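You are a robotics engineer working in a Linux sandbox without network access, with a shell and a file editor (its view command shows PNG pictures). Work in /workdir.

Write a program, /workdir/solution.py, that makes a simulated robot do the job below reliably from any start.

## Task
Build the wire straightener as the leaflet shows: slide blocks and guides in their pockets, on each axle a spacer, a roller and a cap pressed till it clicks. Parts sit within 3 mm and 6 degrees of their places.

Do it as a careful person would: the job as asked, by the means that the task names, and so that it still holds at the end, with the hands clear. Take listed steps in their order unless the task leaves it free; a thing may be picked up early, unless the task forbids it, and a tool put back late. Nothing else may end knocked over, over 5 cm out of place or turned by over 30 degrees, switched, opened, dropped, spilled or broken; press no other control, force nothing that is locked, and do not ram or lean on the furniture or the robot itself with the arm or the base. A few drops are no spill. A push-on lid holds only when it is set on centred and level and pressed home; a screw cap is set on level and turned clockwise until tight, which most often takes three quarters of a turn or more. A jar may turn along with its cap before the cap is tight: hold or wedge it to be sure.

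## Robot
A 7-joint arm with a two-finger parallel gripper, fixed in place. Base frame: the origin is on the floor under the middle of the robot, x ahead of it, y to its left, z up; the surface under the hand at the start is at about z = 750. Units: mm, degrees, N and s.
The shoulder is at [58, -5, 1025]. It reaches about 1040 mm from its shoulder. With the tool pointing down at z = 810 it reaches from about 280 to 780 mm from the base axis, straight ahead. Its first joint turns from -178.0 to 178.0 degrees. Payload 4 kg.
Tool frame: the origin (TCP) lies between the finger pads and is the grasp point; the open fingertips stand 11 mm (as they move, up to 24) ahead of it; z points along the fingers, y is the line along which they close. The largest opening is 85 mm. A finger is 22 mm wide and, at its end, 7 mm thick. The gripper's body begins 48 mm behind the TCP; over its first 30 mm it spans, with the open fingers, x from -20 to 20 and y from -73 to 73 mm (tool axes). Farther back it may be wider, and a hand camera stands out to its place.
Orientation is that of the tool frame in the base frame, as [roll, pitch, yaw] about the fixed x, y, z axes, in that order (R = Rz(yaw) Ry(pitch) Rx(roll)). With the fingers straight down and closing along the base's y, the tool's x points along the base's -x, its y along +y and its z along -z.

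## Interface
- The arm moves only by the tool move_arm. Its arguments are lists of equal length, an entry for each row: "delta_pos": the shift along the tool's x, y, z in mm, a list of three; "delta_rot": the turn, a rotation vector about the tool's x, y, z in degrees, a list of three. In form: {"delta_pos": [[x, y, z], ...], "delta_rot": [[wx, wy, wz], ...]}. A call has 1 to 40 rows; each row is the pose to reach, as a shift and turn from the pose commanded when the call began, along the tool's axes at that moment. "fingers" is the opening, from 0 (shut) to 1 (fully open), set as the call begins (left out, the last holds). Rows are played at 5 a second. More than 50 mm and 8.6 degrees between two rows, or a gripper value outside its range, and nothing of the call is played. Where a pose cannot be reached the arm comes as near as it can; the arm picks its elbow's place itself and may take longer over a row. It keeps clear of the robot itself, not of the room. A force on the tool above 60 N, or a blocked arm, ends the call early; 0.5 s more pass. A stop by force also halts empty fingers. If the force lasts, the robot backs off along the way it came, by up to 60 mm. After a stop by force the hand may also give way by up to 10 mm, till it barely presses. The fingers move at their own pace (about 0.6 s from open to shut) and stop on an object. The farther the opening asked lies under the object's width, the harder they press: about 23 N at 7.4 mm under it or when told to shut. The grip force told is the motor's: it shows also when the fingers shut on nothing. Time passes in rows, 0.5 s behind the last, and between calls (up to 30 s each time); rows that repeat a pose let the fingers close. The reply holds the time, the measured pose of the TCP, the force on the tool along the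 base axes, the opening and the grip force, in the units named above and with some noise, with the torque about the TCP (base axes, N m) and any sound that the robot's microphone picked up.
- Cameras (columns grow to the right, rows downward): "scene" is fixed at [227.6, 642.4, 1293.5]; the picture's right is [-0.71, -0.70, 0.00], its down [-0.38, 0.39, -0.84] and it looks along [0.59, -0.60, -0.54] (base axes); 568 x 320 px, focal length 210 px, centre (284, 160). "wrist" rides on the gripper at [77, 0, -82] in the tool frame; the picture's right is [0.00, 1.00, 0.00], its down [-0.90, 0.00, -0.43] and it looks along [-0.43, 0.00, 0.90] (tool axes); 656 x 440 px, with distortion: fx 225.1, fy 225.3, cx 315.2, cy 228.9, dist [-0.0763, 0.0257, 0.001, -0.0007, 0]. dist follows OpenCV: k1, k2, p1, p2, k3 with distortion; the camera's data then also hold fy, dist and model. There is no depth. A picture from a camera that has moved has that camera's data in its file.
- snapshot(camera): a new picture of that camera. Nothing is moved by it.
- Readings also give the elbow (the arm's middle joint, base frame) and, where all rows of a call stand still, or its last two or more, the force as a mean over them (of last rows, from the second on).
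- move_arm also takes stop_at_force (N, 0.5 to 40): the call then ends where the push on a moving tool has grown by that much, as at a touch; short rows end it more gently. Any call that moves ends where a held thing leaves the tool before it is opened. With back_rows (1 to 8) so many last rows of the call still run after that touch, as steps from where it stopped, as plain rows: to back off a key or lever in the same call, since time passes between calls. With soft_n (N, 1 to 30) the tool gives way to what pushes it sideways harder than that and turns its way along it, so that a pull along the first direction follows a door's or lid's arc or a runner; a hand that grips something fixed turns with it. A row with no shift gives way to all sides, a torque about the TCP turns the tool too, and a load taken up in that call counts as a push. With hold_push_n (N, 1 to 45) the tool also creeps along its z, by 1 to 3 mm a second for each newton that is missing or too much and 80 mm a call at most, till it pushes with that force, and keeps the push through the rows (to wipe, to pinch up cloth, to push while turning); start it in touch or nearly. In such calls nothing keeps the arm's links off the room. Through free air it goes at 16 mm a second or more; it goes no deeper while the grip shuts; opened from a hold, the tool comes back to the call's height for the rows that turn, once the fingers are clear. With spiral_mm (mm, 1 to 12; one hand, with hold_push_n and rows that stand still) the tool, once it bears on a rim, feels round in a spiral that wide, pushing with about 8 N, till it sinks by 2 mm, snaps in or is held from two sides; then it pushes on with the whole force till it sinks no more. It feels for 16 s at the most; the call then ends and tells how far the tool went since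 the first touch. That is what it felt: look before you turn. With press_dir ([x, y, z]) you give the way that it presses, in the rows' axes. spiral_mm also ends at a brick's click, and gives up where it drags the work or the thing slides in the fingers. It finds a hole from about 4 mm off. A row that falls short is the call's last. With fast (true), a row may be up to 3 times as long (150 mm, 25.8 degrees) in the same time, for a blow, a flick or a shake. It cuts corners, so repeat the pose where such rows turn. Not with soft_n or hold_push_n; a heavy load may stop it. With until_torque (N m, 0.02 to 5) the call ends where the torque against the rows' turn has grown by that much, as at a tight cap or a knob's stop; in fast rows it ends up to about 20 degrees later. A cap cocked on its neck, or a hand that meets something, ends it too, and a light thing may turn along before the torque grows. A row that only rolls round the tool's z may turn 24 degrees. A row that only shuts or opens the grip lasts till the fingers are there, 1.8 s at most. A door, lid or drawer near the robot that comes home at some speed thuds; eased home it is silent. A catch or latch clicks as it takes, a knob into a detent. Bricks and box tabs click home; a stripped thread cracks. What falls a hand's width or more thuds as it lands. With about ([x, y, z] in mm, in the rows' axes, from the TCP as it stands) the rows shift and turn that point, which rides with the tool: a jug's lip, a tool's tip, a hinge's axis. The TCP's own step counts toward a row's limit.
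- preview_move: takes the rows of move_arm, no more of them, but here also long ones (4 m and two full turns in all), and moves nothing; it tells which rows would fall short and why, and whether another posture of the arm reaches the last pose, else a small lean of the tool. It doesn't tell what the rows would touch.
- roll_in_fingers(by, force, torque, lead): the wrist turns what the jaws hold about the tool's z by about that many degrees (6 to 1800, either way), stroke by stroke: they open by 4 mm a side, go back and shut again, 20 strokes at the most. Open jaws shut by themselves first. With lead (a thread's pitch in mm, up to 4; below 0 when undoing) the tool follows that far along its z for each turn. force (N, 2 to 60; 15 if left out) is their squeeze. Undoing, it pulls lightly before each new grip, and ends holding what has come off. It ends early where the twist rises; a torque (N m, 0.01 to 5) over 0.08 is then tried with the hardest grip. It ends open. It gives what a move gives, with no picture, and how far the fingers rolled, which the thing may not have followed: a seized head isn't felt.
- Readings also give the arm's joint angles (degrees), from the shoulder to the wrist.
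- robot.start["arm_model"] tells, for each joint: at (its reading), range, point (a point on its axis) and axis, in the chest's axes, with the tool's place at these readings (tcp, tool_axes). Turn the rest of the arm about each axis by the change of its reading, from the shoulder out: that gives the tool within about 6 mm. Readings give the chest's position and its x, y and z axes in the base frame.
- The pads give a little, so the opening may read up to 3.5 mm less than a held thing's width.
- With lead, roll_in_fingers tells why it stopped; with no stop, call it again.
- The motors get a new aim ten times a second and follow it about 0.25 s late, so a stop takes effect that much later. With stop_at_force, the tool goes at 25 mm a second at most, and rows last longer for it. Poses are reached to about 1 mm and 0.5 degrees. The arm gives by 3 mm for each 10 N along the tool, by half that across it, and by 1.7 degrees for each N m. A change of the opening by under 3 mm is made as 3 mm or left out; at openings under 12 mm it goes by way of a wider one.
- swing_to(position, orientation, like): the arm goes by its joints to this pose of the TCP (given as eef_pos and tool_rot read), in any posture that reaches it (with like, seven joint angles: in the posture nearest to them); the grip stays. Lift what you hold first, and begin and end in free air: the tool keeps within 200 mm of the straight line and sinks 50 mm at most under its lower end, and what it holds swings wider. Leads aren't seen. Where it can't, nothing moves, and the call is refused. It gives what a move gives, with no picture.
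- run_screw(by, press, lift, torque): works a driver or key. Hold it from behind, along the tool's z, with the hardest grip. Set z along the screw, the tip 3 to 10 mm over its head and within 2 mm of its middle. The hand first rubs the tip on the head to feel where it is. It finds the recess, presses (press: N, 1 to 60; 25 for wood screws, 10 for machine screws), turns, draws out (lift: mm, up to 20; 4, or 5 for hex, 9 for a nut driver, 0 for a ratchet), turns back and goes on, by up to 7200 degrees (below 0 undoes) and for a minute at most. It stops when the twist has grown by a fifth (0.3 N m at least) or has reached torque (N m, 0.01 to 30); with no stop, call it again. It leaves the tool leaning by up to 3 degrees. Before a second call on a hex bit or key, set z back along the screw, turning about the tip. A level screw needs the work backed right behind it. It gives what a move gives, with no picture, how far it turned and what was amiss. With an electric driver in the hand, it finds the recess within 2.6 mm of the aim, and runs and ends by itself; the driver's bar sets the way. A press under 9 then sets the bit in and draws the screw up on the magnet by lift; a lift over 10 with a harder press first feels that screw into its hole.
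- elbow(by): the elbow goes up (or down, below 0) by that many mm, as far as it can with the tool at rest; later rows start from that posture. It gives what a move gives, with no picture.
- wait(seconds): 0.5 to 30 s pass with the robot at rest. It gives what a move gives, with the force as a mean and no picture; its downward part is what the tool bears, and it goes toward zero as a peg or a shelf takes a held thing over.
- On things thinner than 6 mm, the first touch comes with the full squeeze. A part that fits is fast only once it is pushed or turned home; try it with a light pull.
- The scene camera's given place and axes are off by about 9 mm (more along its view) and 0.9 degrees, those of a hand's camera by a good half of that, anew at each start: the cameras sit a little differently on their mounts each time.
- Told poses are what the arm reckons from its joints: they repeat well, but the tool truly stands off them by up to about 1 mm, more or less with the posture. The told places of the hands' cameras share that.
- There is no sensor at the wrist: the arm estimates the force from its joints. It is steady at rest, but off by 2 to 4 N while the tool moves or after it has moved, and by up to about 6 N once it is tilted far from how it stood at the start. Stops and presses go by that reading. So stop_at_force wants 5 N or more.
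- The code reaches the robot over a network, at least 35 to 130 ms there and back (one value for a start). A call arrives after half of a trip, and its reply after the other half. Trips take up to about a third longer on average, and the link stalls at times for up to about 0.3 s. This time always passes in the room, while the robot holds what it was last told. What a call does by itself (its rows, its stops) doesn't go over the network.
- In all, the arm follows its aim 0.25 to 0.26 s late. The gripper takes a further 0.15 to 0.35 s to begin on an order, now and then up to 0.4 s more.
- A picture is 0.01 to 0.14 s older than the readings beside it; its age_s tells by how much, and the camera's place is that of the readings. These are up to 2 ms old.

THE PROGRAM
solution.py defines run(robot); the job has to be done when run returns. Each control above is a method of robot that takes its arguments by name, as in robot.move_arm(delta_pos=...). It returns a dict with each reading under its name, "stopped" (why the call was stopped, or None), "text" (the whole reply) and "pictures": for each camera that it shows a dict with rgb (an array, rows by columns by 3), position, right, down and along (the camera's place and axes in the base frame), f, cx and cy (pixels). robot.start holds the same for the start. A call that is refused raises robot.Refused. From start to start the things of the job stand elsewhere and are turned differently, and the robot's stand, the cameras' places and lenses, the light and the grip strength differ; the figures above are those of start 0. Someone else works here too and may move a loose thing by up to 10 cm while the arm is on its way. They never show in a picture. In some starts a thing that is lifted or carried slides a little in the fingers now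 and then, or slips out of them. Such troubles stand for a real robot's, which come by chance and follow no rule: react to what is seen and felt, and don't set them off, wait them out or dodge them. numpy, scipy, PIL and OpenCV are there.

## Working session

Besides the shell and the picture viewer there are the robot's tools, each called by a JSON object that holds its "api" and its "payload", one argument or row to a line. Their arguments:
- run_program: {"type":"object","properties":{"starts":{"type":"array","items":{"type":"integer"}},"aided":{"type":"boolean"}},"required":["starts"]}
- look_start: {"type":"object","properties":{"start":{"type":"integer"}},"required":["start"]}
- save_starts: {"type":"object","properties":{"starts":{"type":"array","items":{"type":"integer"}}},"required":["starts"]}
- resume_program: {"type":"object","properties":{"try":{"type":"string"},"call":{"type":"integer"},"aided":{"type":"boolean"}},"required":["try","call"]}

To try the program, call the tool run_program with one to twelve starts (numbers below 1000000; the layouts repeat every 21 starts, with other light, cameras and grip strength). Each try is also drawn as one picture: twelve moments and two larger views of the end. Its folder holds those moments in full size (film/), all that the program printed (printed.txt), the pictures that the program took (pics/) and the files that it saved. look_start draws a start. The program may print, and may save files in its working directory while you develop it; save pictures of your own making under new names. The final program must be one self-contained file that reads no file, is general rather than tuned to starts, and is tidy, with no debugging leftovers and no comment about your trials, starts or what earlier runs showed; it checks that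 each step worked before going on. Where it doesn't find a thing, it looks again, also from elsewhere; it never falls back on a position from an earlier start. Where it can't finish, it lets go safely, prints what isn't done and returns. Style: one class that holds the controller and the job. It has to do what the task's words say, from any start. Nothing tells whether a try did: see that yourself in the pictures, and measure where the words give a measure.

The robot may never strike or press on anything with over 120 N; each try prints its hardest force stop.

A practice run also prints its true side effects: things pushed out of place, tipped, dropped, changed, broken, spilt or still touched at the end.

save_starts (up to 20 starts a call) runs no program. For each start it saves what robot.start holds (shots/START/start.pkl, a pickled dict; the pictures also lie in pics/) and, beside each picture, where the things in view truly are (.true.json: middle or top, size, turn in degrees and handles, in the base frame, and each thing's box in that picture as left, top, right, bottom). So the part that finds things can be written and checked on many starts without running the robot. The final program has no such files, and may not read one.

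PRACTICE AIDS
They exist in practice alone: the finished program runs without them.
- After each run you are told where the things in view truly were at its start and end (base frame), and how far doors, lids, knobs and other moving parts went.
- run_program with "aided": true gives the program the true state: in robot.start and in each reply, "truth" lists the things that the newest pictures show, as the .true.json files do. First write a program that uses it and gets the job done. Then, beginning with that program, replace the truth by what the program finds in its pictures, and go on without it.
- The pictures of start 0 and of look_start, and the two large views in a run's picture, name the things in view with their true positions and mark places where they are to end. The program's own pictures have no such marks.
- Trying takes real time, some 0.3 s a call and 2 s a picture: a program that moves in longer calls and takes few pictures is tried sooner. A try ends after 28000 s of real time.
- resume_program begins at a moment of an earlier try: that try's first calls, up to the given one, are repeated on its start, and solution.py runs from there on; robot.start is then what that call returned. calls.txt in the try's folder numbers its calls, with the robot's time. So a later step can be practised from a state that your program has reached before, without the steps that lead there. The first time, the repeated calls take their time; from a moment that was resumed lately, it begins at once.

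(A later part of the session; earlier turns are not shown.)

View /tmp/w0.png

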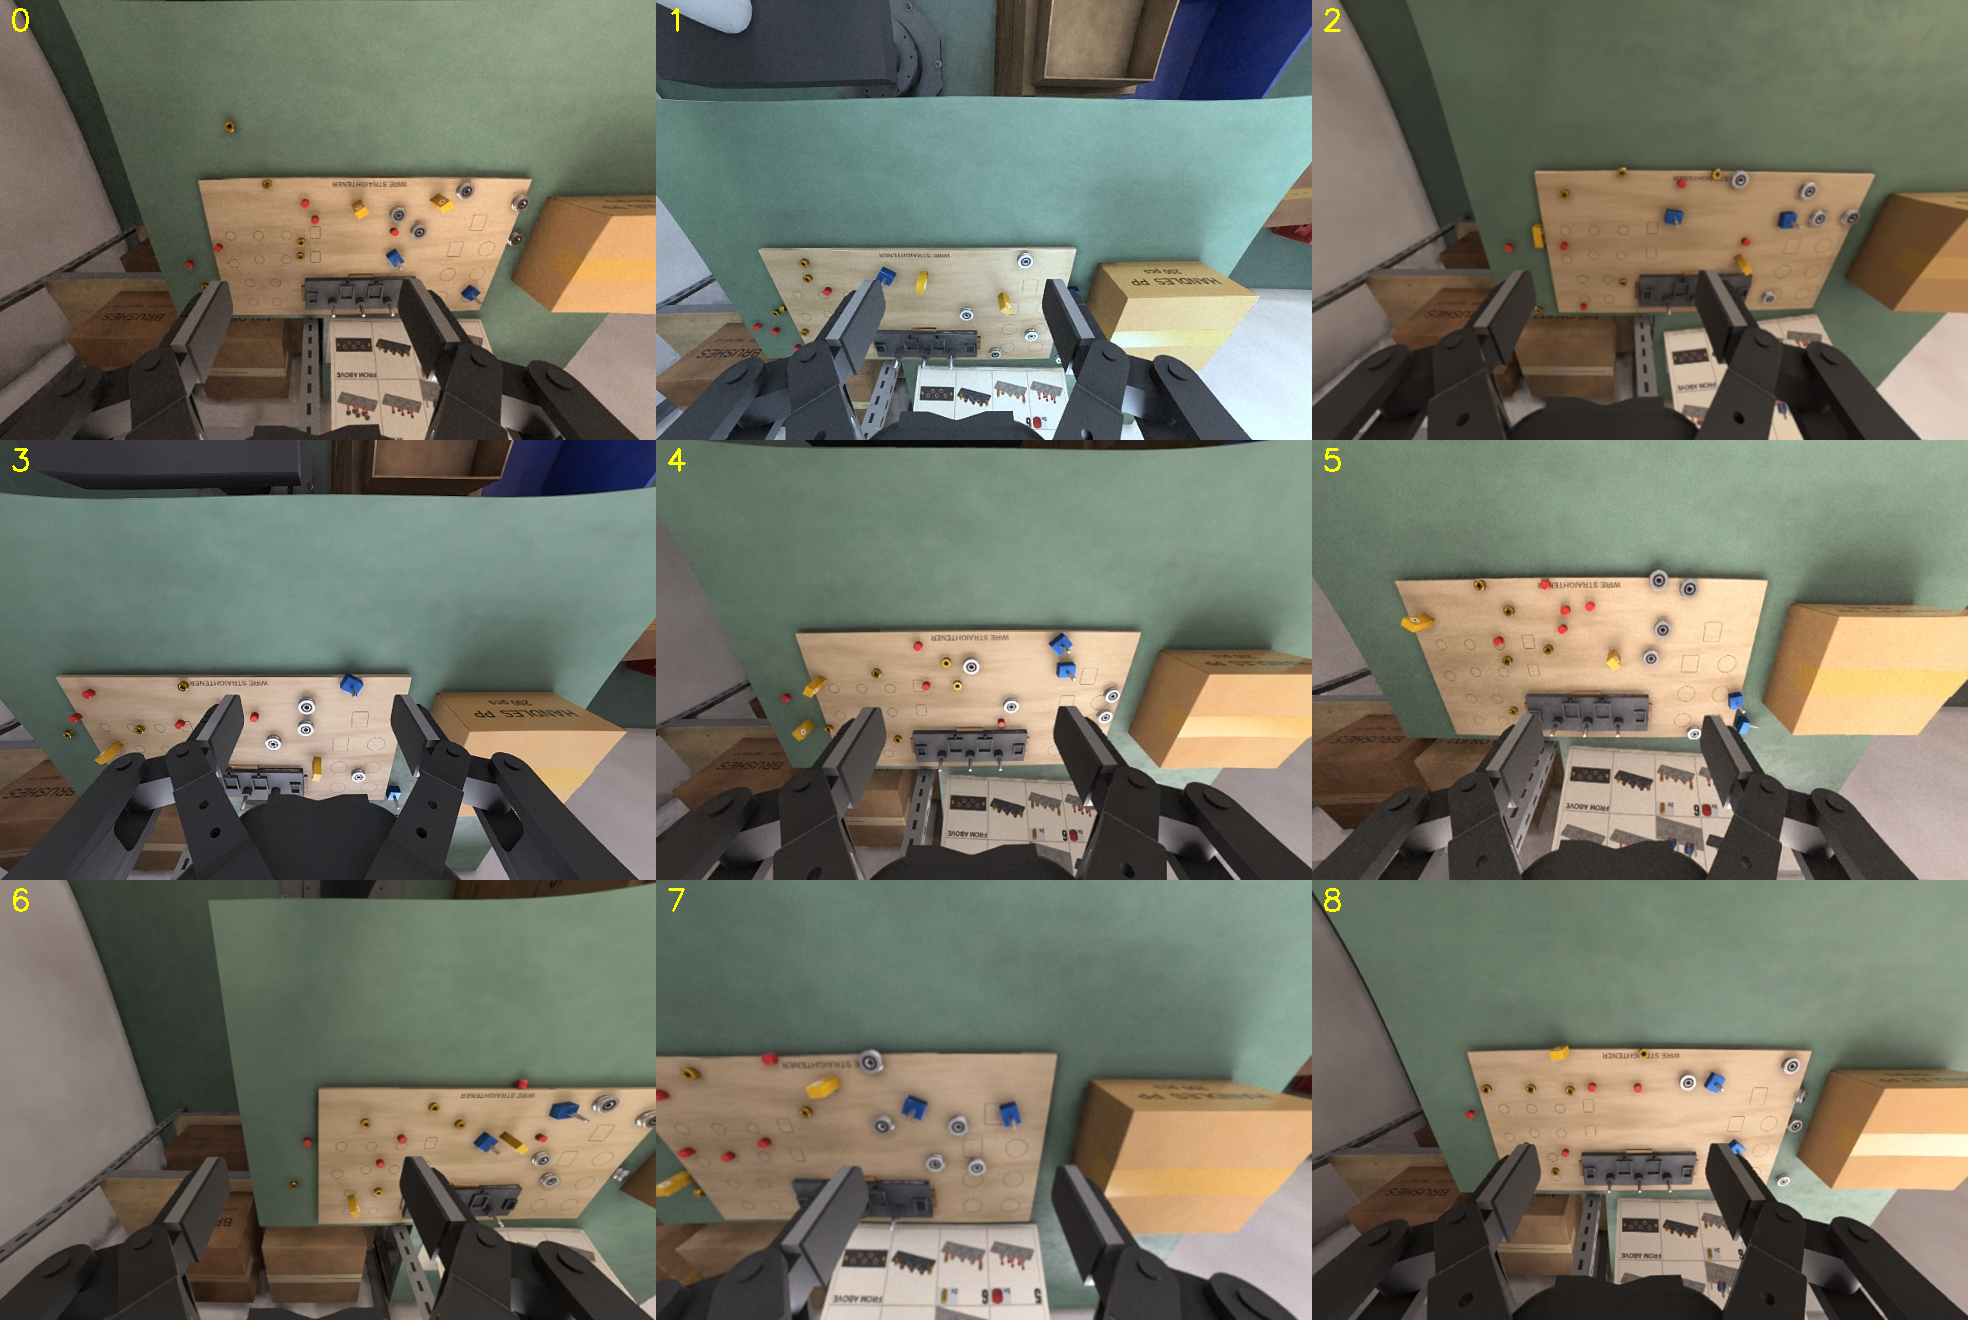

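View /tmp/s.png

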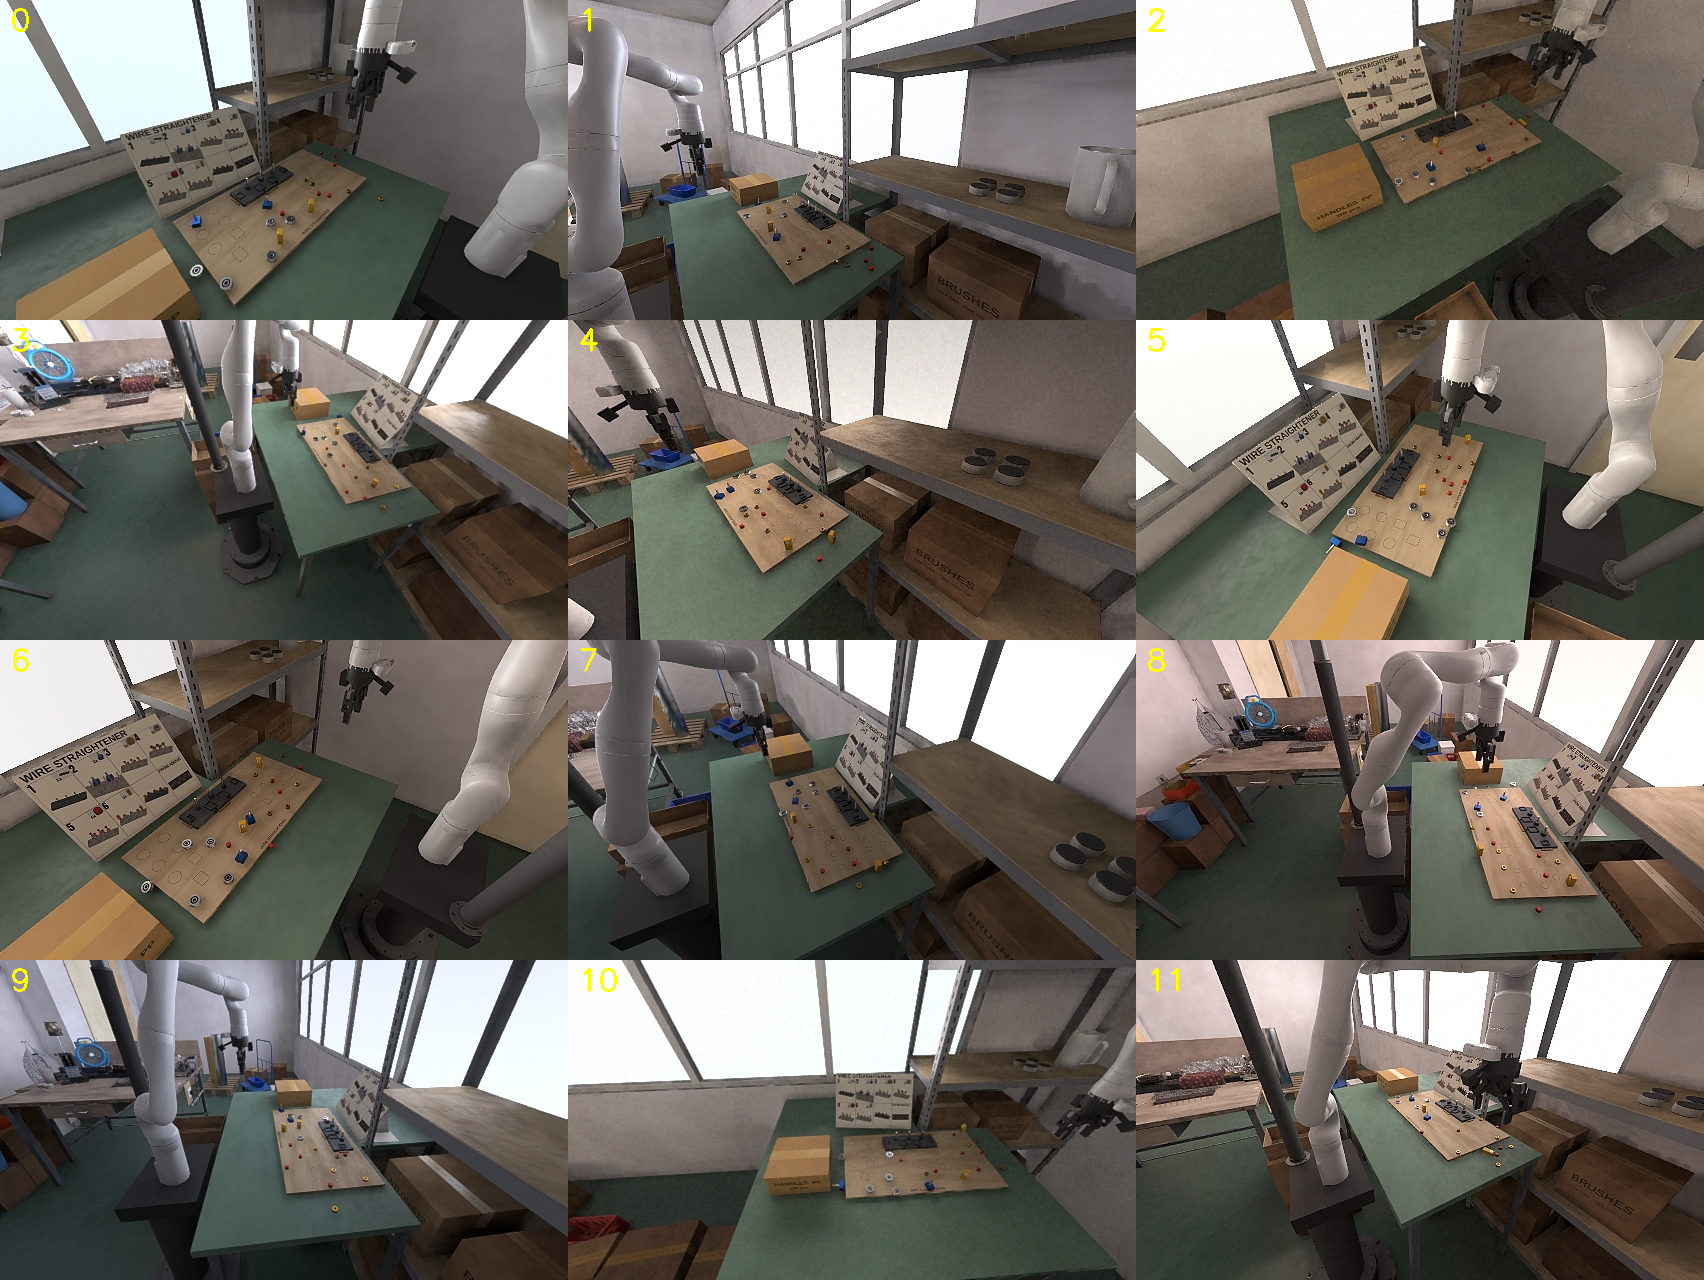

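```bash
cd /workdir; python3 -c "
import pickle, numpy as np, cv2, json
from scipy.spatial.transform import Rotation as R
for i in range(20):
    s=pickle.load(open(f'shots/{i}/start.pkl','rb'))
    p=s['pictures']['wrist']
    Rt=R.from_euler('xyz',s['tool_rot'],degrees=True).as_matrix()
    print('start',i,'cam',np.round(Rt.T@(p['position']-s['eef_pos']),1),np.round(Rt.T@p['along'],3),np.round(Rt.T@p['right'],3), p['rgb'].shape)
    th={}
    for c in ['scene','wrist']:
        for t in json.load(open(f'shots/{i}/pics/000_{c}.true.json'))['things']:
            th[(t['name'],tuple(t['centre']))]=t
    l=sorted(th.values(),key=lambda t:t['name'])
    print('   ','; '.join('%s %d %d %d%s'%(t['name'].split()[-1],*t['centre'],(' TILT %s yaw %s sz %s'%(t['tilt'],t['yaw'],t['size']) if t['tilt'] else '')) for t in l))
"
```

```text
start 0 cam [ 78.1   0.3 -81.4] [-0.43  -0.     0.903] [-0.  1.  0.] (440, 656, 3)
    block 741 508 786; block 635 300 786; spacer 594 95 767; spacer 366 -24 755; spacer 723 -146 755; spacer 469 35 767; spacer 630 92 767; roller 483 421 768; roller 533 292 768; roller 599 582 756; roller 571 342 768; roller 509 548 768; cap 508 106 768; cap 606 -84 768; guide 503 368 784; guide 514 210 784
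start 1 cam [ 77.    1.4 -81.1] [-0.43  -0.002  0.903] [-0.001  1.     0.002] (440, 656, 3)
    block 518 168 786; block 581 574 774; spacer 700 -77 767; spacer 646 -141 755; spacer 529 -10 767; spacer 626 -110 759 TILT 90 yaw 180.0 sz [18.0, 18.0, 10.0]; spacer 488 -4 767; roller 819 597 756; roller 628 335 768; roller 481 455 768; roller 703 494 768; roller 772 408 768; cap 710 -168 756; cap 563 25 768; guide 522 246 784; guide 581 418 784
start 2 cam [ 78.    0.5 -81.6] [-0.431 -0.     0.902] [-0.  1.  0.] (440, 656, 3)
    block 553 351 786; block 547 114 786; spacer 710 13 767; spacer 461 13 767; spacer 463 188 767; spacer 809 -204 755; spacer 501 -96 767; roller 550 420 768; roller 762 372 768; roller 548 491 768; roller 472 233 768; roller 492 377 768; cap 623 -237 756; cap 784 -84 768; guide 592 -162 761 TILT 90 yaw 88.0 sz [16.0, 22.0, 45.0]; guide 651 272 784
start 3 cam [ 77.4   1.2 -81.3] [-0.43   0.001  0.903] [ 0.001  1.    -0.   ] (440, 656, 3)
    block 788 430 774; block 470 301 786; spacer 580 -125 767; spacer 476 -2 767; spacer 606 -306 755; roller 570 219 768; roller 517 222 768; roller 708 334 768; roller 608 152 768; cap 493 -194 768; cap 550 -249 768; cap 544 121 768; cap 564 -33 768; board 635 80 759; guide 666 240 784; guide 628 -197 784
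start 4 cam [ 76.4  -1.2 -81.5] [-0.432 -0.001  0.902] [-0.001  1.     0.001] (440, 656, 3)
    block 535 319 786; block 482 299 786; spacer 542 -55 767; spacer 713 -38 767; spacer 520 85 767; spacer 570 105 767; spacer 683 -194 767; roller 620 217 768; roller 653 432 768; roller 597 433 768; roller 527 133 768; cap 607 -275 756; cap 486 34 768; cap 666 199 768; guide 561 -176 784; guide 682 -249 772
start 5 cam [ 76.6   1.9 -81.3] [-0.43  -0.001  0.903] [-0.001  1.     0.001] (440, 656, 3)
    block 775 448 763 TILT 90 yaw -97.0 sz [26.0, 32.0, 49.0]; block 702 396 786; spacer 589 13 767; spacer 515 -49 767; spacer 612 -73 767; spacer 470 -92 767; spacer 733 -87 767; roller 477 270 768; roller 790 319 768; roller 549 229 768; roller 605 210 768; roller 464 217 768; cap 571 -81 768; cap 515 55 768; guide 602 140 784; guide 529 -212 784
start 6 cam [ 76.2  -1.  -81.4] [-0.431 -0.001  0.902] [0.001 1.    0.001] (440, 656, 3)
    block 618 232 786; block 549 363 786; spacer 580 170 767; spacer 748 32 767; spacer 576 -13 767; spacer 737 -154 755; spacer 544 110 767; roller 665 374 768; roller 711 576 762 TILT 25 yaw -144.0 sz [32.0, 32.0, 12.0]; roller 537 436 768; roller 569 532 768; roller 723 419 768; cap 501 273 758 TILT 90 yaw 93.0 sz [16.0, 16.0, 13.0]; cap 610 61 768; guide 771 -23 784; guide 611 277 784
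start 7 cam [ 77.4   1.1 -81.4] [-0.432 -0.     0.902] [0.001 1.    0.001] (440, 656, 3)
    block 550 347 786; block 538 202 786; spacer 482 -130 767; spacer 730 -260 759 TILT 90 yaw 176.0 sz [18.0, 18.0, 10.0]; spacer 604 -292 755; spacer 547 24 767; roller 645 225 768; roller 653 297 768; roller 468 147 768; roller 571 267 768; roller 570 147 768; cap 605 -70 768; cap 462 -2 768; cap 516 -195 768; guide 498 80 784; guide 691 -267 772
start 8 cam [ 75.9   0.1 -81.4] [-0.429  0.     0.903] [0.001 1.    0.   ] (440, 656, 3)
    block 677 298 786; block 522 223 786; spacer 534 -136 767; spacer 533 -227 767; spacer 467 84 767; spacer 539 -58 767; spacer 743 -118 767; roller 791 455 756; roller 522 171 768; roller 627 431 756; roller 553 418 764 TILT 36 yaw 103.0 sz [32.0, 32.0, 12.0]; roller 488 370 768; cap 534 75 768; cap 532 -14 768; guide 461 -64 784; guide 735 -208 784
start 9 cam [ 76.8  -1.6 -81.7] [-0.429 -0.     0.903] [0. 1. 0.] (440, 656, 3)
    block 549 352 786; block 513 488 786; spacer 601 -225 755; spacer 650 -68 767; roller 612 390 768; roller 747 351 768; roller 559 414 768; roller 681 522 762 TILT 29 yaw 139.0 sz [32.0, 32.0, 12.0]; roller 568 169 768; cap 513 119 768; cap 477 -28 768; cap 542 32 768; cap 614 -137 768; guide 500 247 784; guide 581 270 784
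start 10 cam [ 78.    0.3 -80.4] [-0.431  0.     0.902] [ 0.  1. -0.] (440, 656, 3)
    block 481 173 786; block 516 541 763 TILT 90 yaw -97.0 sz [26.0, 32.0, 49.0]; spacer 542 162 767; spacer 727 -174 755; spacer 554 -189 755; spacer 638 -147 767; spacer 692 -113 767; roller 658 296 768; roller 487 414 768; roller 664 520 763 TILT 32 yaw 63.0 sz [32.0, 32.0, 12.0]; roller 534 327 768; roller 469 311 768; cap 545 -70 768; cap 775 -76 768; guide 515 13 784; guide 798 -131 784
start 11 cam [ 76.2   1.4 -81.5] [-0.43   0.     0.903] [0.002 1.    0.001] (440, 656, 3)
    block 554 170 786; spacer 617 -259 755; spacer 520 -135 767; spacer 753 -204 755; roller 571 310 768; roller 668 362 768; cap 658 -214 756; cap 623 -4 768; cap 464 67 768; cap 707 -189 756; guide 579 248 784; guide 640 -184 758 TILT 90 yaw 16.0 sz [16.0, 22.0, 45.0]
start 12 cam [ 76.9  -1.2 -81.5] [-0.43  -0.001  0.903] [-0.002  1.     0.001] (440, 656, 3)
    block 722 478 780 TILT 26 yaw -129.0 sz [26.0, 32.0, 49.0]; block 503 419 786; spacer 638 -161 767; spacer 581 -24 767; roller 645 301 768; roller 635 424 768; roller 517 470 763 TILT 32 yaw -171.0 sz [32.0, 32.0, 12.0]; roller 549 216 768; roller 461 315 768; cap 752 -278 756; cap 644 -239 756; cap 438 -102 756; cap 464 84 768; guide 776 -161 784; guide 728 -191 784
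start 13 cam [ 75.7  -0.4 -81.4] [-0.43  -0.     0.903] [-0.  1.  0.] (440, 656, 3)
    block 619 344 786; block 465 305 786; spacer 608 136 767; spacer 719 120 767; spacer 780 -40 767; spacer 663 88 767; spacer 515 175 767; roller 485 429 768; roller 605 406 768; roller 664 619 763 TILT 34 yaw -37.0 sz [32.0, 32.0, 12.0]; roller 487 541 768; roller 712 476 768; cap 498 69 768; cap 552 179 768; guide 631 54 784; guide 702 -22 784
start 14 cam [ 75.8   0.  -81.1] [-0.431  0.     0.902] [0.001 1.    0.   ] (440, 656, 3)
    block 543 248 786; block 478 319 786; spacer 604 -155 759 TILT 90 yaw 0.0 sz [18.0, 18.0, 10.0]; spacer 663 -63 767; spacer 705 -184 755; spacer 505 -103 767; spacer 654 67 767; roller 602 285 768; roller 455 409 765 TILT 47 yaw 67.0 sz [32.0, 32.0, 12.0]; roller 636 335 768; roller 605 460 768; roller 516 488 768; cap 471 72 768; cap 468 21 768; guide 536 373 784; guide 463 230 784
start 15 cam [ 78.1  -0.1 -81.4] [-0.43   0.     0.903] [-0.  1. -0.] (440, 656, 3)
    block 544 264 786; block 561 169 786; spacer 630 -278 755; spacer 465 -231 755; spacer 651 -138 767; spacer 649 56 767; roller 598 349 768; roller 794 494 756; roller 468 329 768; roller 581 447 768; roller 487 204 768; cap 595 -70 768; cap 646 -227 756 TILT 180 yaw -134.0 sz [16.0, 16.0, 13.0]; cap 757 -266 756; guide 629 -74 784; guide 507 -16 784
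start 16 cam [ 77.7   1.2 -81.2] [-0.43  -0.001  0.903] [-0.001  1.     0.001] (440, 656, 3)
    block 505 411 786; block 489 472 786; spacer 525 -75 767; spacer 507 -37 767; spacer 748 -195 755; spacer 706 -126 767; spacer 487 -84 767; roller 630 350 768; roller 562 531 756; roller 782 404 768; roller 529 316 768; roller 546 252 768; cap 480 165 768; cap 516 -124 768; guide 635 242 784; guide 660 -127 784
start 17 cam [ 76.4  -0.7 -81.2] [-0.431 -0.001  0.902] [0.    1.    0.001] (440, 656, 3)
    block 711 582 779 TILT 35 yaw 21.0 sz [26.0, 32.0, 49.0]; block 574 443 786; spacer 617 -39 767; spacer 673 -95 767; spacer 512 119 767; spacer 689 -55 767; roller 499 484 768; roller 511 545 768; roller 475 408 768; roller 543 306 768; roller 764 468 768; cap 431 201 758 TILT 90 yaw -135.0 sz [16.0, 16.0, 13.0]; cap 689 21 768; cap 653 354 768; guide 589 155 784; guide 630 -119 772
start 18 cam [ 76.2   0.9 -81.5] [-0.431 -0.     0.902] [0.001 1.    0.001] (440, 656, 3)
    block 560 177 786; block 551 234 786; spacer 746 110 767; spacer 627 10 767; spacer 500 344 767; spacer 502 200 767; spacer 525 13 767; roller 786 554 768; roller 590 409 768; roller 571 536 768; roller 500 244 768; roller 537 619 763 TILT 35 yaw -107.0 sz [32.0, 32.0, 12.0]; cap 513 -84 756; cap 664 -134 756; guide 672 103 784; guide 667 -43 784
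start 19 cam [ 78.4  -0.4 -81.3] [-0.43  -0.001  0.903] [-0.002  1.     0.   ] (440, 656, 3)
    block 638 383 786; block 530 177 786; spacer 547 -74 767; spacer 676 -117 767; spacer 530 92 767; spacer 688 -224 755; spacer 648 -48 767; roller 639 229 768; roller 782 315 768; roller 454 224 765 TILT 44 yaw 15.0 sz [32.0, 32.0, 12.0]; roller 770 522 756; roller 709 313 768; cap 772 -108 768; cap 606 -190 768; guide 503 248 784; guide 493 -89 784
```

```bash
cd /workdir; cat > solution.py <<'EOF'
import numpy as np, os, sys, time, pickle
from scipy.spatial.transform import Rotation as Rot
def rmat(rpy): return Rot.from_euler('xyz',rpy,degrees=True).as_matrix()
R0=np.diag([-1.,1,-1])
def ori(yaw=0,tilt=0,roll=0):
    return Rot.from_euler('z',yaw,degrees=True).as_matrix()@Rot.from_euler('y',-tilt,degrees=True).as_matrix()@Rot.from_euler('x',roll,degrees=True).as_matrix()@R0
class A:
    def __init__(s,robot):
        s.r=robot; s.p=np.array(robot.start['eef_pos']); s.R=rmat(robot.start['tool_rot']); s.log=[]
    def go(s,p,R,**kw):
        dp=s.R.T@(np.array(p,float)-s.p); dr=Rot.from_matrix(s.R.T@R).as_rotvec(degrees=True)
        n=int(max(np.linalg.norm(dp)/35,np.linalg.norm(dr)/7,1))+1
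        t=time.time()
        o=s.r.move_arm(delta_pos=[(dp*(i+1)/n).tolist() for i in range(n)],delta_rot=[(dr*(i+1)/n).tolist() for i in range(n)],**kw)
        print('go',p,'dt',time.time()-t,list(o['pictures'].keys()) if 'pictures' in o else None, type(o.get('pictures')));print(o['text'])
        s.p=np.array(p,float); s.R=R
        return o
    def snap(s):
        t=time.time()
        o=s.r.snapshot(camera='wrist'); print('snap',time.time()-t,list(o.keys())); s.log.append(o); return o
def run(robot):
    print(os.getcwd(),os.listdir('.'),os.path.exists('/workdir/shots'),sys.path)
    print(robot.start.get('truth'))
    a=A(robot)
    a.go([600,230,960],ori(0,0)); print(a.snap()['text'])
    a.go([700,230,860],ori(0,0)); a.snap()
    a.go([720,230,830],ori(0,0)); a.snap()
    a.go([660,230,830],ori(0,25)); a.snap()
    a.go([660,230,900],ori(0,25))
    a.go([720,250,900],ori(0,50)); a.snap()
    a.go([720,370,900],ori(0,50)); a.snap()
    a.go([560,320,950],ori(0,0)); a.snap()
    a.go([590,320,840],ori(0,0)); a.snap()
    a.go([520,210,850],ori(0,0)); a.snap()
    a.go([580,100,830],ori(0,0)); a.snap()
    print(robot.preview_move(delta_pos=[[-250,400,0]],delta_rot=[[0,0,0]]))
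    pickle.dump(a.log,open('log.pkl','wb'))
EOF
```

```text
(no output)
```

{"api": "run_program", "payload": {
  "starts": [0],
  "aided": true
}}

```text
start 0: the program ran to its end; ended at 20 s after 22 calls; force stops 0; side effects: none; picture: runs/002_start0/film.png
truly, at the start (base frame, mm): blue slide block middle [741.0, 508.0, 786.0], turned 60.0 degrees; blue slide block middle [635.0, 300.0, 786.0], turned 128.0 degrees; yellow wire guide middle [503.0, 368.0, 784.0], turned -139.0 degrees; yellow wire guide middle [514.0, 210.0, 784.0], turned -145.0 degrees; brass spacer middle [594.0, 95.0, 767.0], turned -166.0 degrees; grooved steel roller middle [483.0, 421.0, 768.0], turned -8.0 degrees; brass spacer middle [366.0, -24.0, 755.0], turned -26.0 degrees; grooved steel roller middle [533.0, 292.0, 768.0], turned 81.0 degrees; brass spacer middle [723.0, -146.0, 755.0], turned 30.0 degrees; grooved steel roller middle [599.0, 582.0, 756.0], turned -97.0 degrees; brass spacer middle [469.0, 35.0, 767.0], turned 105.0 degrees; grooved steel roller middle [571.0, 342.0, 768.0], turned -103.0 degrees; brass spacer middle [630.0, 92.0, 767.0], turned 10.0 degrees; grooved steel roller middle [509.0, 548.0, 768.0], turned -178.0 degrees; red axle cap middle [508.0, 106.0, 768.0], turned 92.0 degrees; red axle cap middle [606.0, -84.0, 768.0], turned -53.0 degrees
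truly, at the end (base frame, mm): blue slide block middle [741.0, 508.0, 786.0], turned 60.0 degrees; blue slide block middle [635.0, 300.0, 786.0], turned 128.0 degrees; yellow wire guide middle [503.0, 368.0, 784.0], turned -139.0 degrees; yellow wire guide middle [514.0, 210.0, 784.0], turned -145.0 degrees; brass spacer middle [594.0, 95.0, 767.0], turned -166.0 degrees; grooved steel roller middle [483.0, 421.0, 768.0], turned -8.0 degrees; grooved steel roller middle [533.0, 292.0, 768.0], turned 81.0 degrees; brass spacer middle [723.0, -146.0, 755.0], turned 30.0 degrees; grooved steel roller middle [599.0, 582.0, 756.0], turned -97.0 degrees; brass spacer middle [469.0, 35.0, 767.0], turned 105.0 degrees; grooved steel roller middle [571.0, 342.0, 768.0], turned -103.0 degrees; brass spacer middle [630.0, 92.0, 767.0], turned 10.0 degrees; grooved steel roller middle [509.0, 548.0, 768.0], turned -178.0 degrees; red axle cap middle [508.0, 106.0, 768.0], turned 92.0 degrees; red axle cap middle [606.0, -84.0, 768.0], turned -53.0 degrees; red axle cap middle [656.0, -168.0, 756.0], turned 132.0 degrees
'row 1 (row 1: joint 4 at its end (1 is at the shoulder); short by 218.0 mm and 0.0 degrees; no clear posture reaches the last pose from here)', 'truth': [{'name': 'blue slide block', 'centre': [741.0, 508.0, 786.0], 'size': [26.0, 32.0, 49.0], 'yaw': 60.0, 'tilt': 0, 'foot_top_z': [762.0, 811.0]}, {'name': 'blue slide block', 'centre': [635.0, 300.0, 786.0], 'size': [26.0, 32.0, 49.0], 'yaw': 128.0, 'tilt': 0, 'foot_top_z': [762.0, 811.0]}, {'name': 'yellow wire guide', 'centre': [503.0, 368.0, 784.0], 'size': [16.0, 22.0, 45.0], 'yaw': -139.0, 'tilt': 0, 'foot_top_z': [762.0, 807.0]}, {'name': 'yellow wire guide', 'centre': [514.0, 210.0, 784.0], 'size': [16.0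, 22.0, 45.0], 'yaw': -145.0, 'tilt': 0, 'foot_top_z': [762.0, 807.0]}, {'name': 'brass spacer', 'centre': [594.0, 95.0, 767.0], 'size': [18.0, 18.0, 10.0], 'yaw': -166.0, 'tilt': 0, 'foot_top_z': [762.0, 772.0]}, {'name': 'grooved steel roller', 'centre': [483.0, 421.0, 768.0], 'size': [32.0, 32.0, 12.0], 'yaw': -8.0, 'tilt': 0, 'foot_top_z': [762.0, 774.0]}, {'name': 'grooved steel roller', 'centre': [533.0, 292.0, 768.0], 'size': [32.0, 32.0, 12.0], 'yaw': 81.0, 'tilt': 0, 'foot_top_z': [762.0, 774.0]}, {'name': 'brass spacer', 'centre': [723.0, -146.0, 755.0], 'size': [18.0, 18.0, 10.0], 'yaw': 30.0, 'tilt': 0, 'foot_top_z': [750.0, 760.0]}, {'name': 'grooved steel roller', 'centre': [599.0, 582.0, 756.0], 'size': [32.0, 32.0, 12.0], 'yaw': -97.0, 'tilt': 0, 'foot_top_z': [750.0, 762.0]}, {'name': 'brass spacer', 'centre': [469.0, 35.0, 767.0], 'size': [18.0, 18.0, 10.0], 'yaw': 105.0, 'tilt': 0, 'foot_top_z': [762.0, 772.0]}, {'name': 'grooved steel roller', 'centre': [571.0, 342.0, 768.0], 'size': [32.0, 32.0, 12.0], 'yaw': -103.0, 'tilt': 0, 'foot_top_z': [762.0, 774.0]}, {'name': 'brass spacer', 'centre': [630.0, 92.0, 767.0], 'size': [18.0, 18.0, 10.0], 'yaw': 10.0, 'tilt': 0, 'foot_top_z': [762.0, 772.0]}, {'name': 'grooved steel roller', 'centre': [509.0, 548.0, 768.0], 'size': [32.0, 32.0, 12.0], 'yaw': -178.0, 'tilt': 0, 'foot_top_z': [762.0, 774.0]}, {'name': 'red axle cap', 'centre': [508.0, 106.0, 768.0], 'size': [16.0, 16.0, 13.0], 'yaw': 92.0, 'tilt': 0, 'foot_top_z': [762.0, 775.0]}, {'name': 'red axle cap', 'centre': [606.0, -84.0, 768.0], 'size': [16.0, 16.0, 13.0], 'yaw': -53.0, 'tilt': 0, 'foot_top_z': [762.0, 775.0]}, {'name': 'red axle cap', 'centre': [656.0, -168.0, 756.0], 'size': [16.0, 16.0, 13.0], 'yaw': 132.0, 'tilt': 0, 'foot_top_z': [750.0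, 763.0]}], 'pictures': {}}
```

```bash
cd /workdir; ls runs/002_start0 runs/002_start0/pics; cut -c1-400 runs/002_start0/printed.txt | grep -v '^truth' | head -70; cat runs/002_start0/calls.txt | cut -c1-150 | head -5
```

```text
runs/002_start0:
calls.txt
film
film.png
log.pkl
pics
printed.txt
solution.py

runs/002_start0/pics:
000_scene.json
000_scene.png
000_wrist.json
000_wrist.png
002_wrist.json
002_wrist.png
004_wrist.json
004_wrist.png
007_wrist.json
007_wrist.png
009_wrist.json
009_wrist.png
013_wrist.json
013_wrist.png
015_wrist.json
015_wrist.png
017_wrist.json
017_wrist.png
020_wrist.json
020_wrist.png
022_wrist.json
022_wrist.png
024_wrist.json
024_wrist.png
[{'name': 'blue slide block', 'centre': [741.0, 508.0, 786.0], 'size': [26.0, 32.0, 49.0], 'yaw': 60.0, 'tilt': 0, 'foot_top_z': [762.0, 811.0]}, {'name': 'blue slide block', 'centre': [635.0, 300.0, 786.0], 'size': [26.0, 32.0, 49.0], 'yaw': 128.0, 'tilt': 0, 'foot_top_z': [762.0, 811.0]}, {'name': 'yellow wire guide', 'centre': [503.0, 368.0, 784.0], 'size': [16.0, 22.0, 45.0], 'yaw': -139.0, 't
go [600, 230, 960] dt 1.1574277877807617 [] <class 'dict'>
time_s: 2.7
eef_pos: [600.0, 229.5, 961.0]
tool_rot: [180.0, 0.0, -180.0]
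wrist_force: [2.1, -2.5, 1.8]
wrist_torque: [0.49, 0.21, -0.34]
grip_width: 85.2
finger_force: 0.1
joint angles: [1.3, 51.8, -55.0, 59.5, 40.2, 85.8, 133.7]
elbow: [387.0, -0.9, 1289.0]
joints allow a turn about the tool's z of: [350.0, -50.0]
chest position: [-0.1, 0.0, 1025.0]
chest axes: [[1.0, 0.0, 0.0], [0.0, 1.0, 0.0], [0.0, 0.0, 1.0]]
snap 0.9238803386688232 ['stopped', 'text', 'taken', 'truth', 'pictures']
taken
go [700, 230, 860] dt 0.9166882038116455 [] <class 'dict'>
time_s: 4.4
eef_pos: [699.4, 230.0, 859.5]
tool_rot: [-180.0, -0.2, -180.0]
wrist_force: [0.2, -0.6, 1.3]
wrist_torque: [0.26, -0.4, -0.02]
grip_width: 85.2
finger_force: 0.0
joint angles: [7.9, 68.2, -49.3, 36.8, 44.8, 86.4, 145.0]
elbow: [446.1, 45.9, 1185.0]
joints allow a turn about the tool's z of: [340.0, -30.0]
chest position: [-0.1, 0.0, 1025.0]
chest axes: [[1.0, 0.0, 0.0], [0.0, 1.0, 0.0], [0.0, 0.0, 1.0]]
snap 0.7084705829620361 ['stopped', 'text', 'taken', 'truth', 'pictures']
go [720, 230, 830] dt 0.4937295913696289 [] <class 'dict'>
time_s: 5.4
eef_pos: [719.6, 229.9, 830.3]
tool_rot: [-179.9, -0.2, -180.0]
wrist_force: [0.9, -0.2, 1.9]
wrist_torque: [0.01, -0.12, -0.25]
grip_width: 85.2
finger_force: 0.1
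joint angles: [9.9, 72.7, -48.1, 29.9, 45.4, 86.7, 148.4]
elbow: [456.0, 61.0, 1153.9]
joints allow a turn about the tool's z of: [340.0, -30.0]
chest position: [-0.1, 0.0, 1025.0]
chest axes: [[1.0, 0.0, 0.0], [0.0, 1.0, 0.0], [0.0, 0.0, 1.0]]
snap 0.7347664833068848 ['stopped', 'text', 'taken', 'truth', 'pictures']
go [660, 230, 830] dt 0.970365047454834 [] <class 'dict'>
time_s: 7.9
eef_pos: [660.1, 229.0, 829.3]
tool_rot: [-179.8, 24.9, -179.9]
wrist_force: [-0.6, 0.3, 0.4]
wrist_torque: [0.27, -0.2, 0.05]
grip_width: 85.2
finger_force: 0.1
joint angles: [5.6, 50.4, -35.9, 88.0, 64.8, 41.7, 106.4]
elbow: [381.0, 25.0, 1296.0]
joints allow a turn about the tool's z of: [360.0, -70.0]
chest position: [-0.1, 0.0, 1025.0]
chest axes: [[1.0, 0.0, 0.0], [0.0, 1.0, 0.0], [0.0, 0.0, 1.0]]
snap 0.6843490600585938 ['stopped', 'text', 'taken', 'truth', 'pictures']
go [660, 230, 900] dt 0.6623127460479736 [] <class 'dict'>
time_s: 9.2
eef_pos: [659.9, 229.6, 899.1]
tool_rot: [-179.9, 24.9, 180.0]
wrist_force: [0.0, -2.1, -0.2]
wrist_torque: [0.51, -0.28, 0.01]
grip_width: 85.2
finger_force: 0.1
joint angles: [3.3, 45.5, -41.0, 84.2, 57.5, 49.0, 114.5]
elbow: [356.9, 9.9, 1322.9]
joints allow a turn about the tool's z of: [360.0, -70.0]
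1 2.7 s move_arm
2 2.8 s snapshot
3 4.4 s move_arm
4 4.4 s snapshot
5 5.4 s move_arm
```

```bash
cd /workdir; mkdir -p dev; cat > dev/sheet.py <<'EOF'
import sys, cv2, numpy as np
# usage: sheet.py out cols scale [crop x0,y0,x1,y1 | -] files...
out,cols,sc,crop=sys.argv[1],int(sys.argv[2]),float(sys.argv[3]),sys.argv[4]
ims=[]
for f in sys.argv[5:]:
    im=cv2.imread(f)
    if crop!='-':
        x0,y0,x1,y1=map(int,crop.split(',')); im=im[y0:y1,x0:x1]
    im=cv2.resize(im,None,fx=sc,fy=sc,interpolation=cv2.INTER_CUBIC if sc>=1 else cv2.INTER_AREA)
    cv2.putText(im,f.split('/')[-1][:-4],(4,14),0,0.45,(0,255,255),1)
    if ims: im=cv2.resize(im,ims[0].shape[1::-1])
    ims.append(im)
while len(ims)%cols: ims.append(ims[0]*0)
cv2.imwrite(out,np.vstack([np.hstack(ims[i:i+cols]) for i in range(0,len(ims),cols)]))
EOF
cd runs/002_start0/pics; python3 ../../../dev/sheet.py /tmp/a.png 2 2 110,100,550,380 004_wrist.png 007_wrist.png 009_wrist.png 013_wrist.png; python3 ../../../dev/sheet.py /tmp/b.png 2 2 110,80,550,380 015_wrist.png 020_wrist.png 022_wrist.png 024_wrist.png; grep -A10 'go \[720, 370' ../printed.txt | cut -c1-300
```

```text
go [720, 370, 900] dt 1.0020151138305664 [] <class 'dict'>
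time_s: 12.3
eef_pos: [720.0, 370.0, 899.3]
tool_rot: [179.8, 49.8, 179.8]
wrist_force: [0.7, 0.6, 0.4]
wrist_torque: [0.33, -0.25, -0.2]
grip_width: 85.2
finger_force: 0.1
joint angles: [30.1, 51.5, -20.2, 79.4, 88.2, 42.5, 75.0]
elbow: [345.9, 159.9, 1289.0]
joints allow a turn about the tool's z of: [250.0, -100.0]
```

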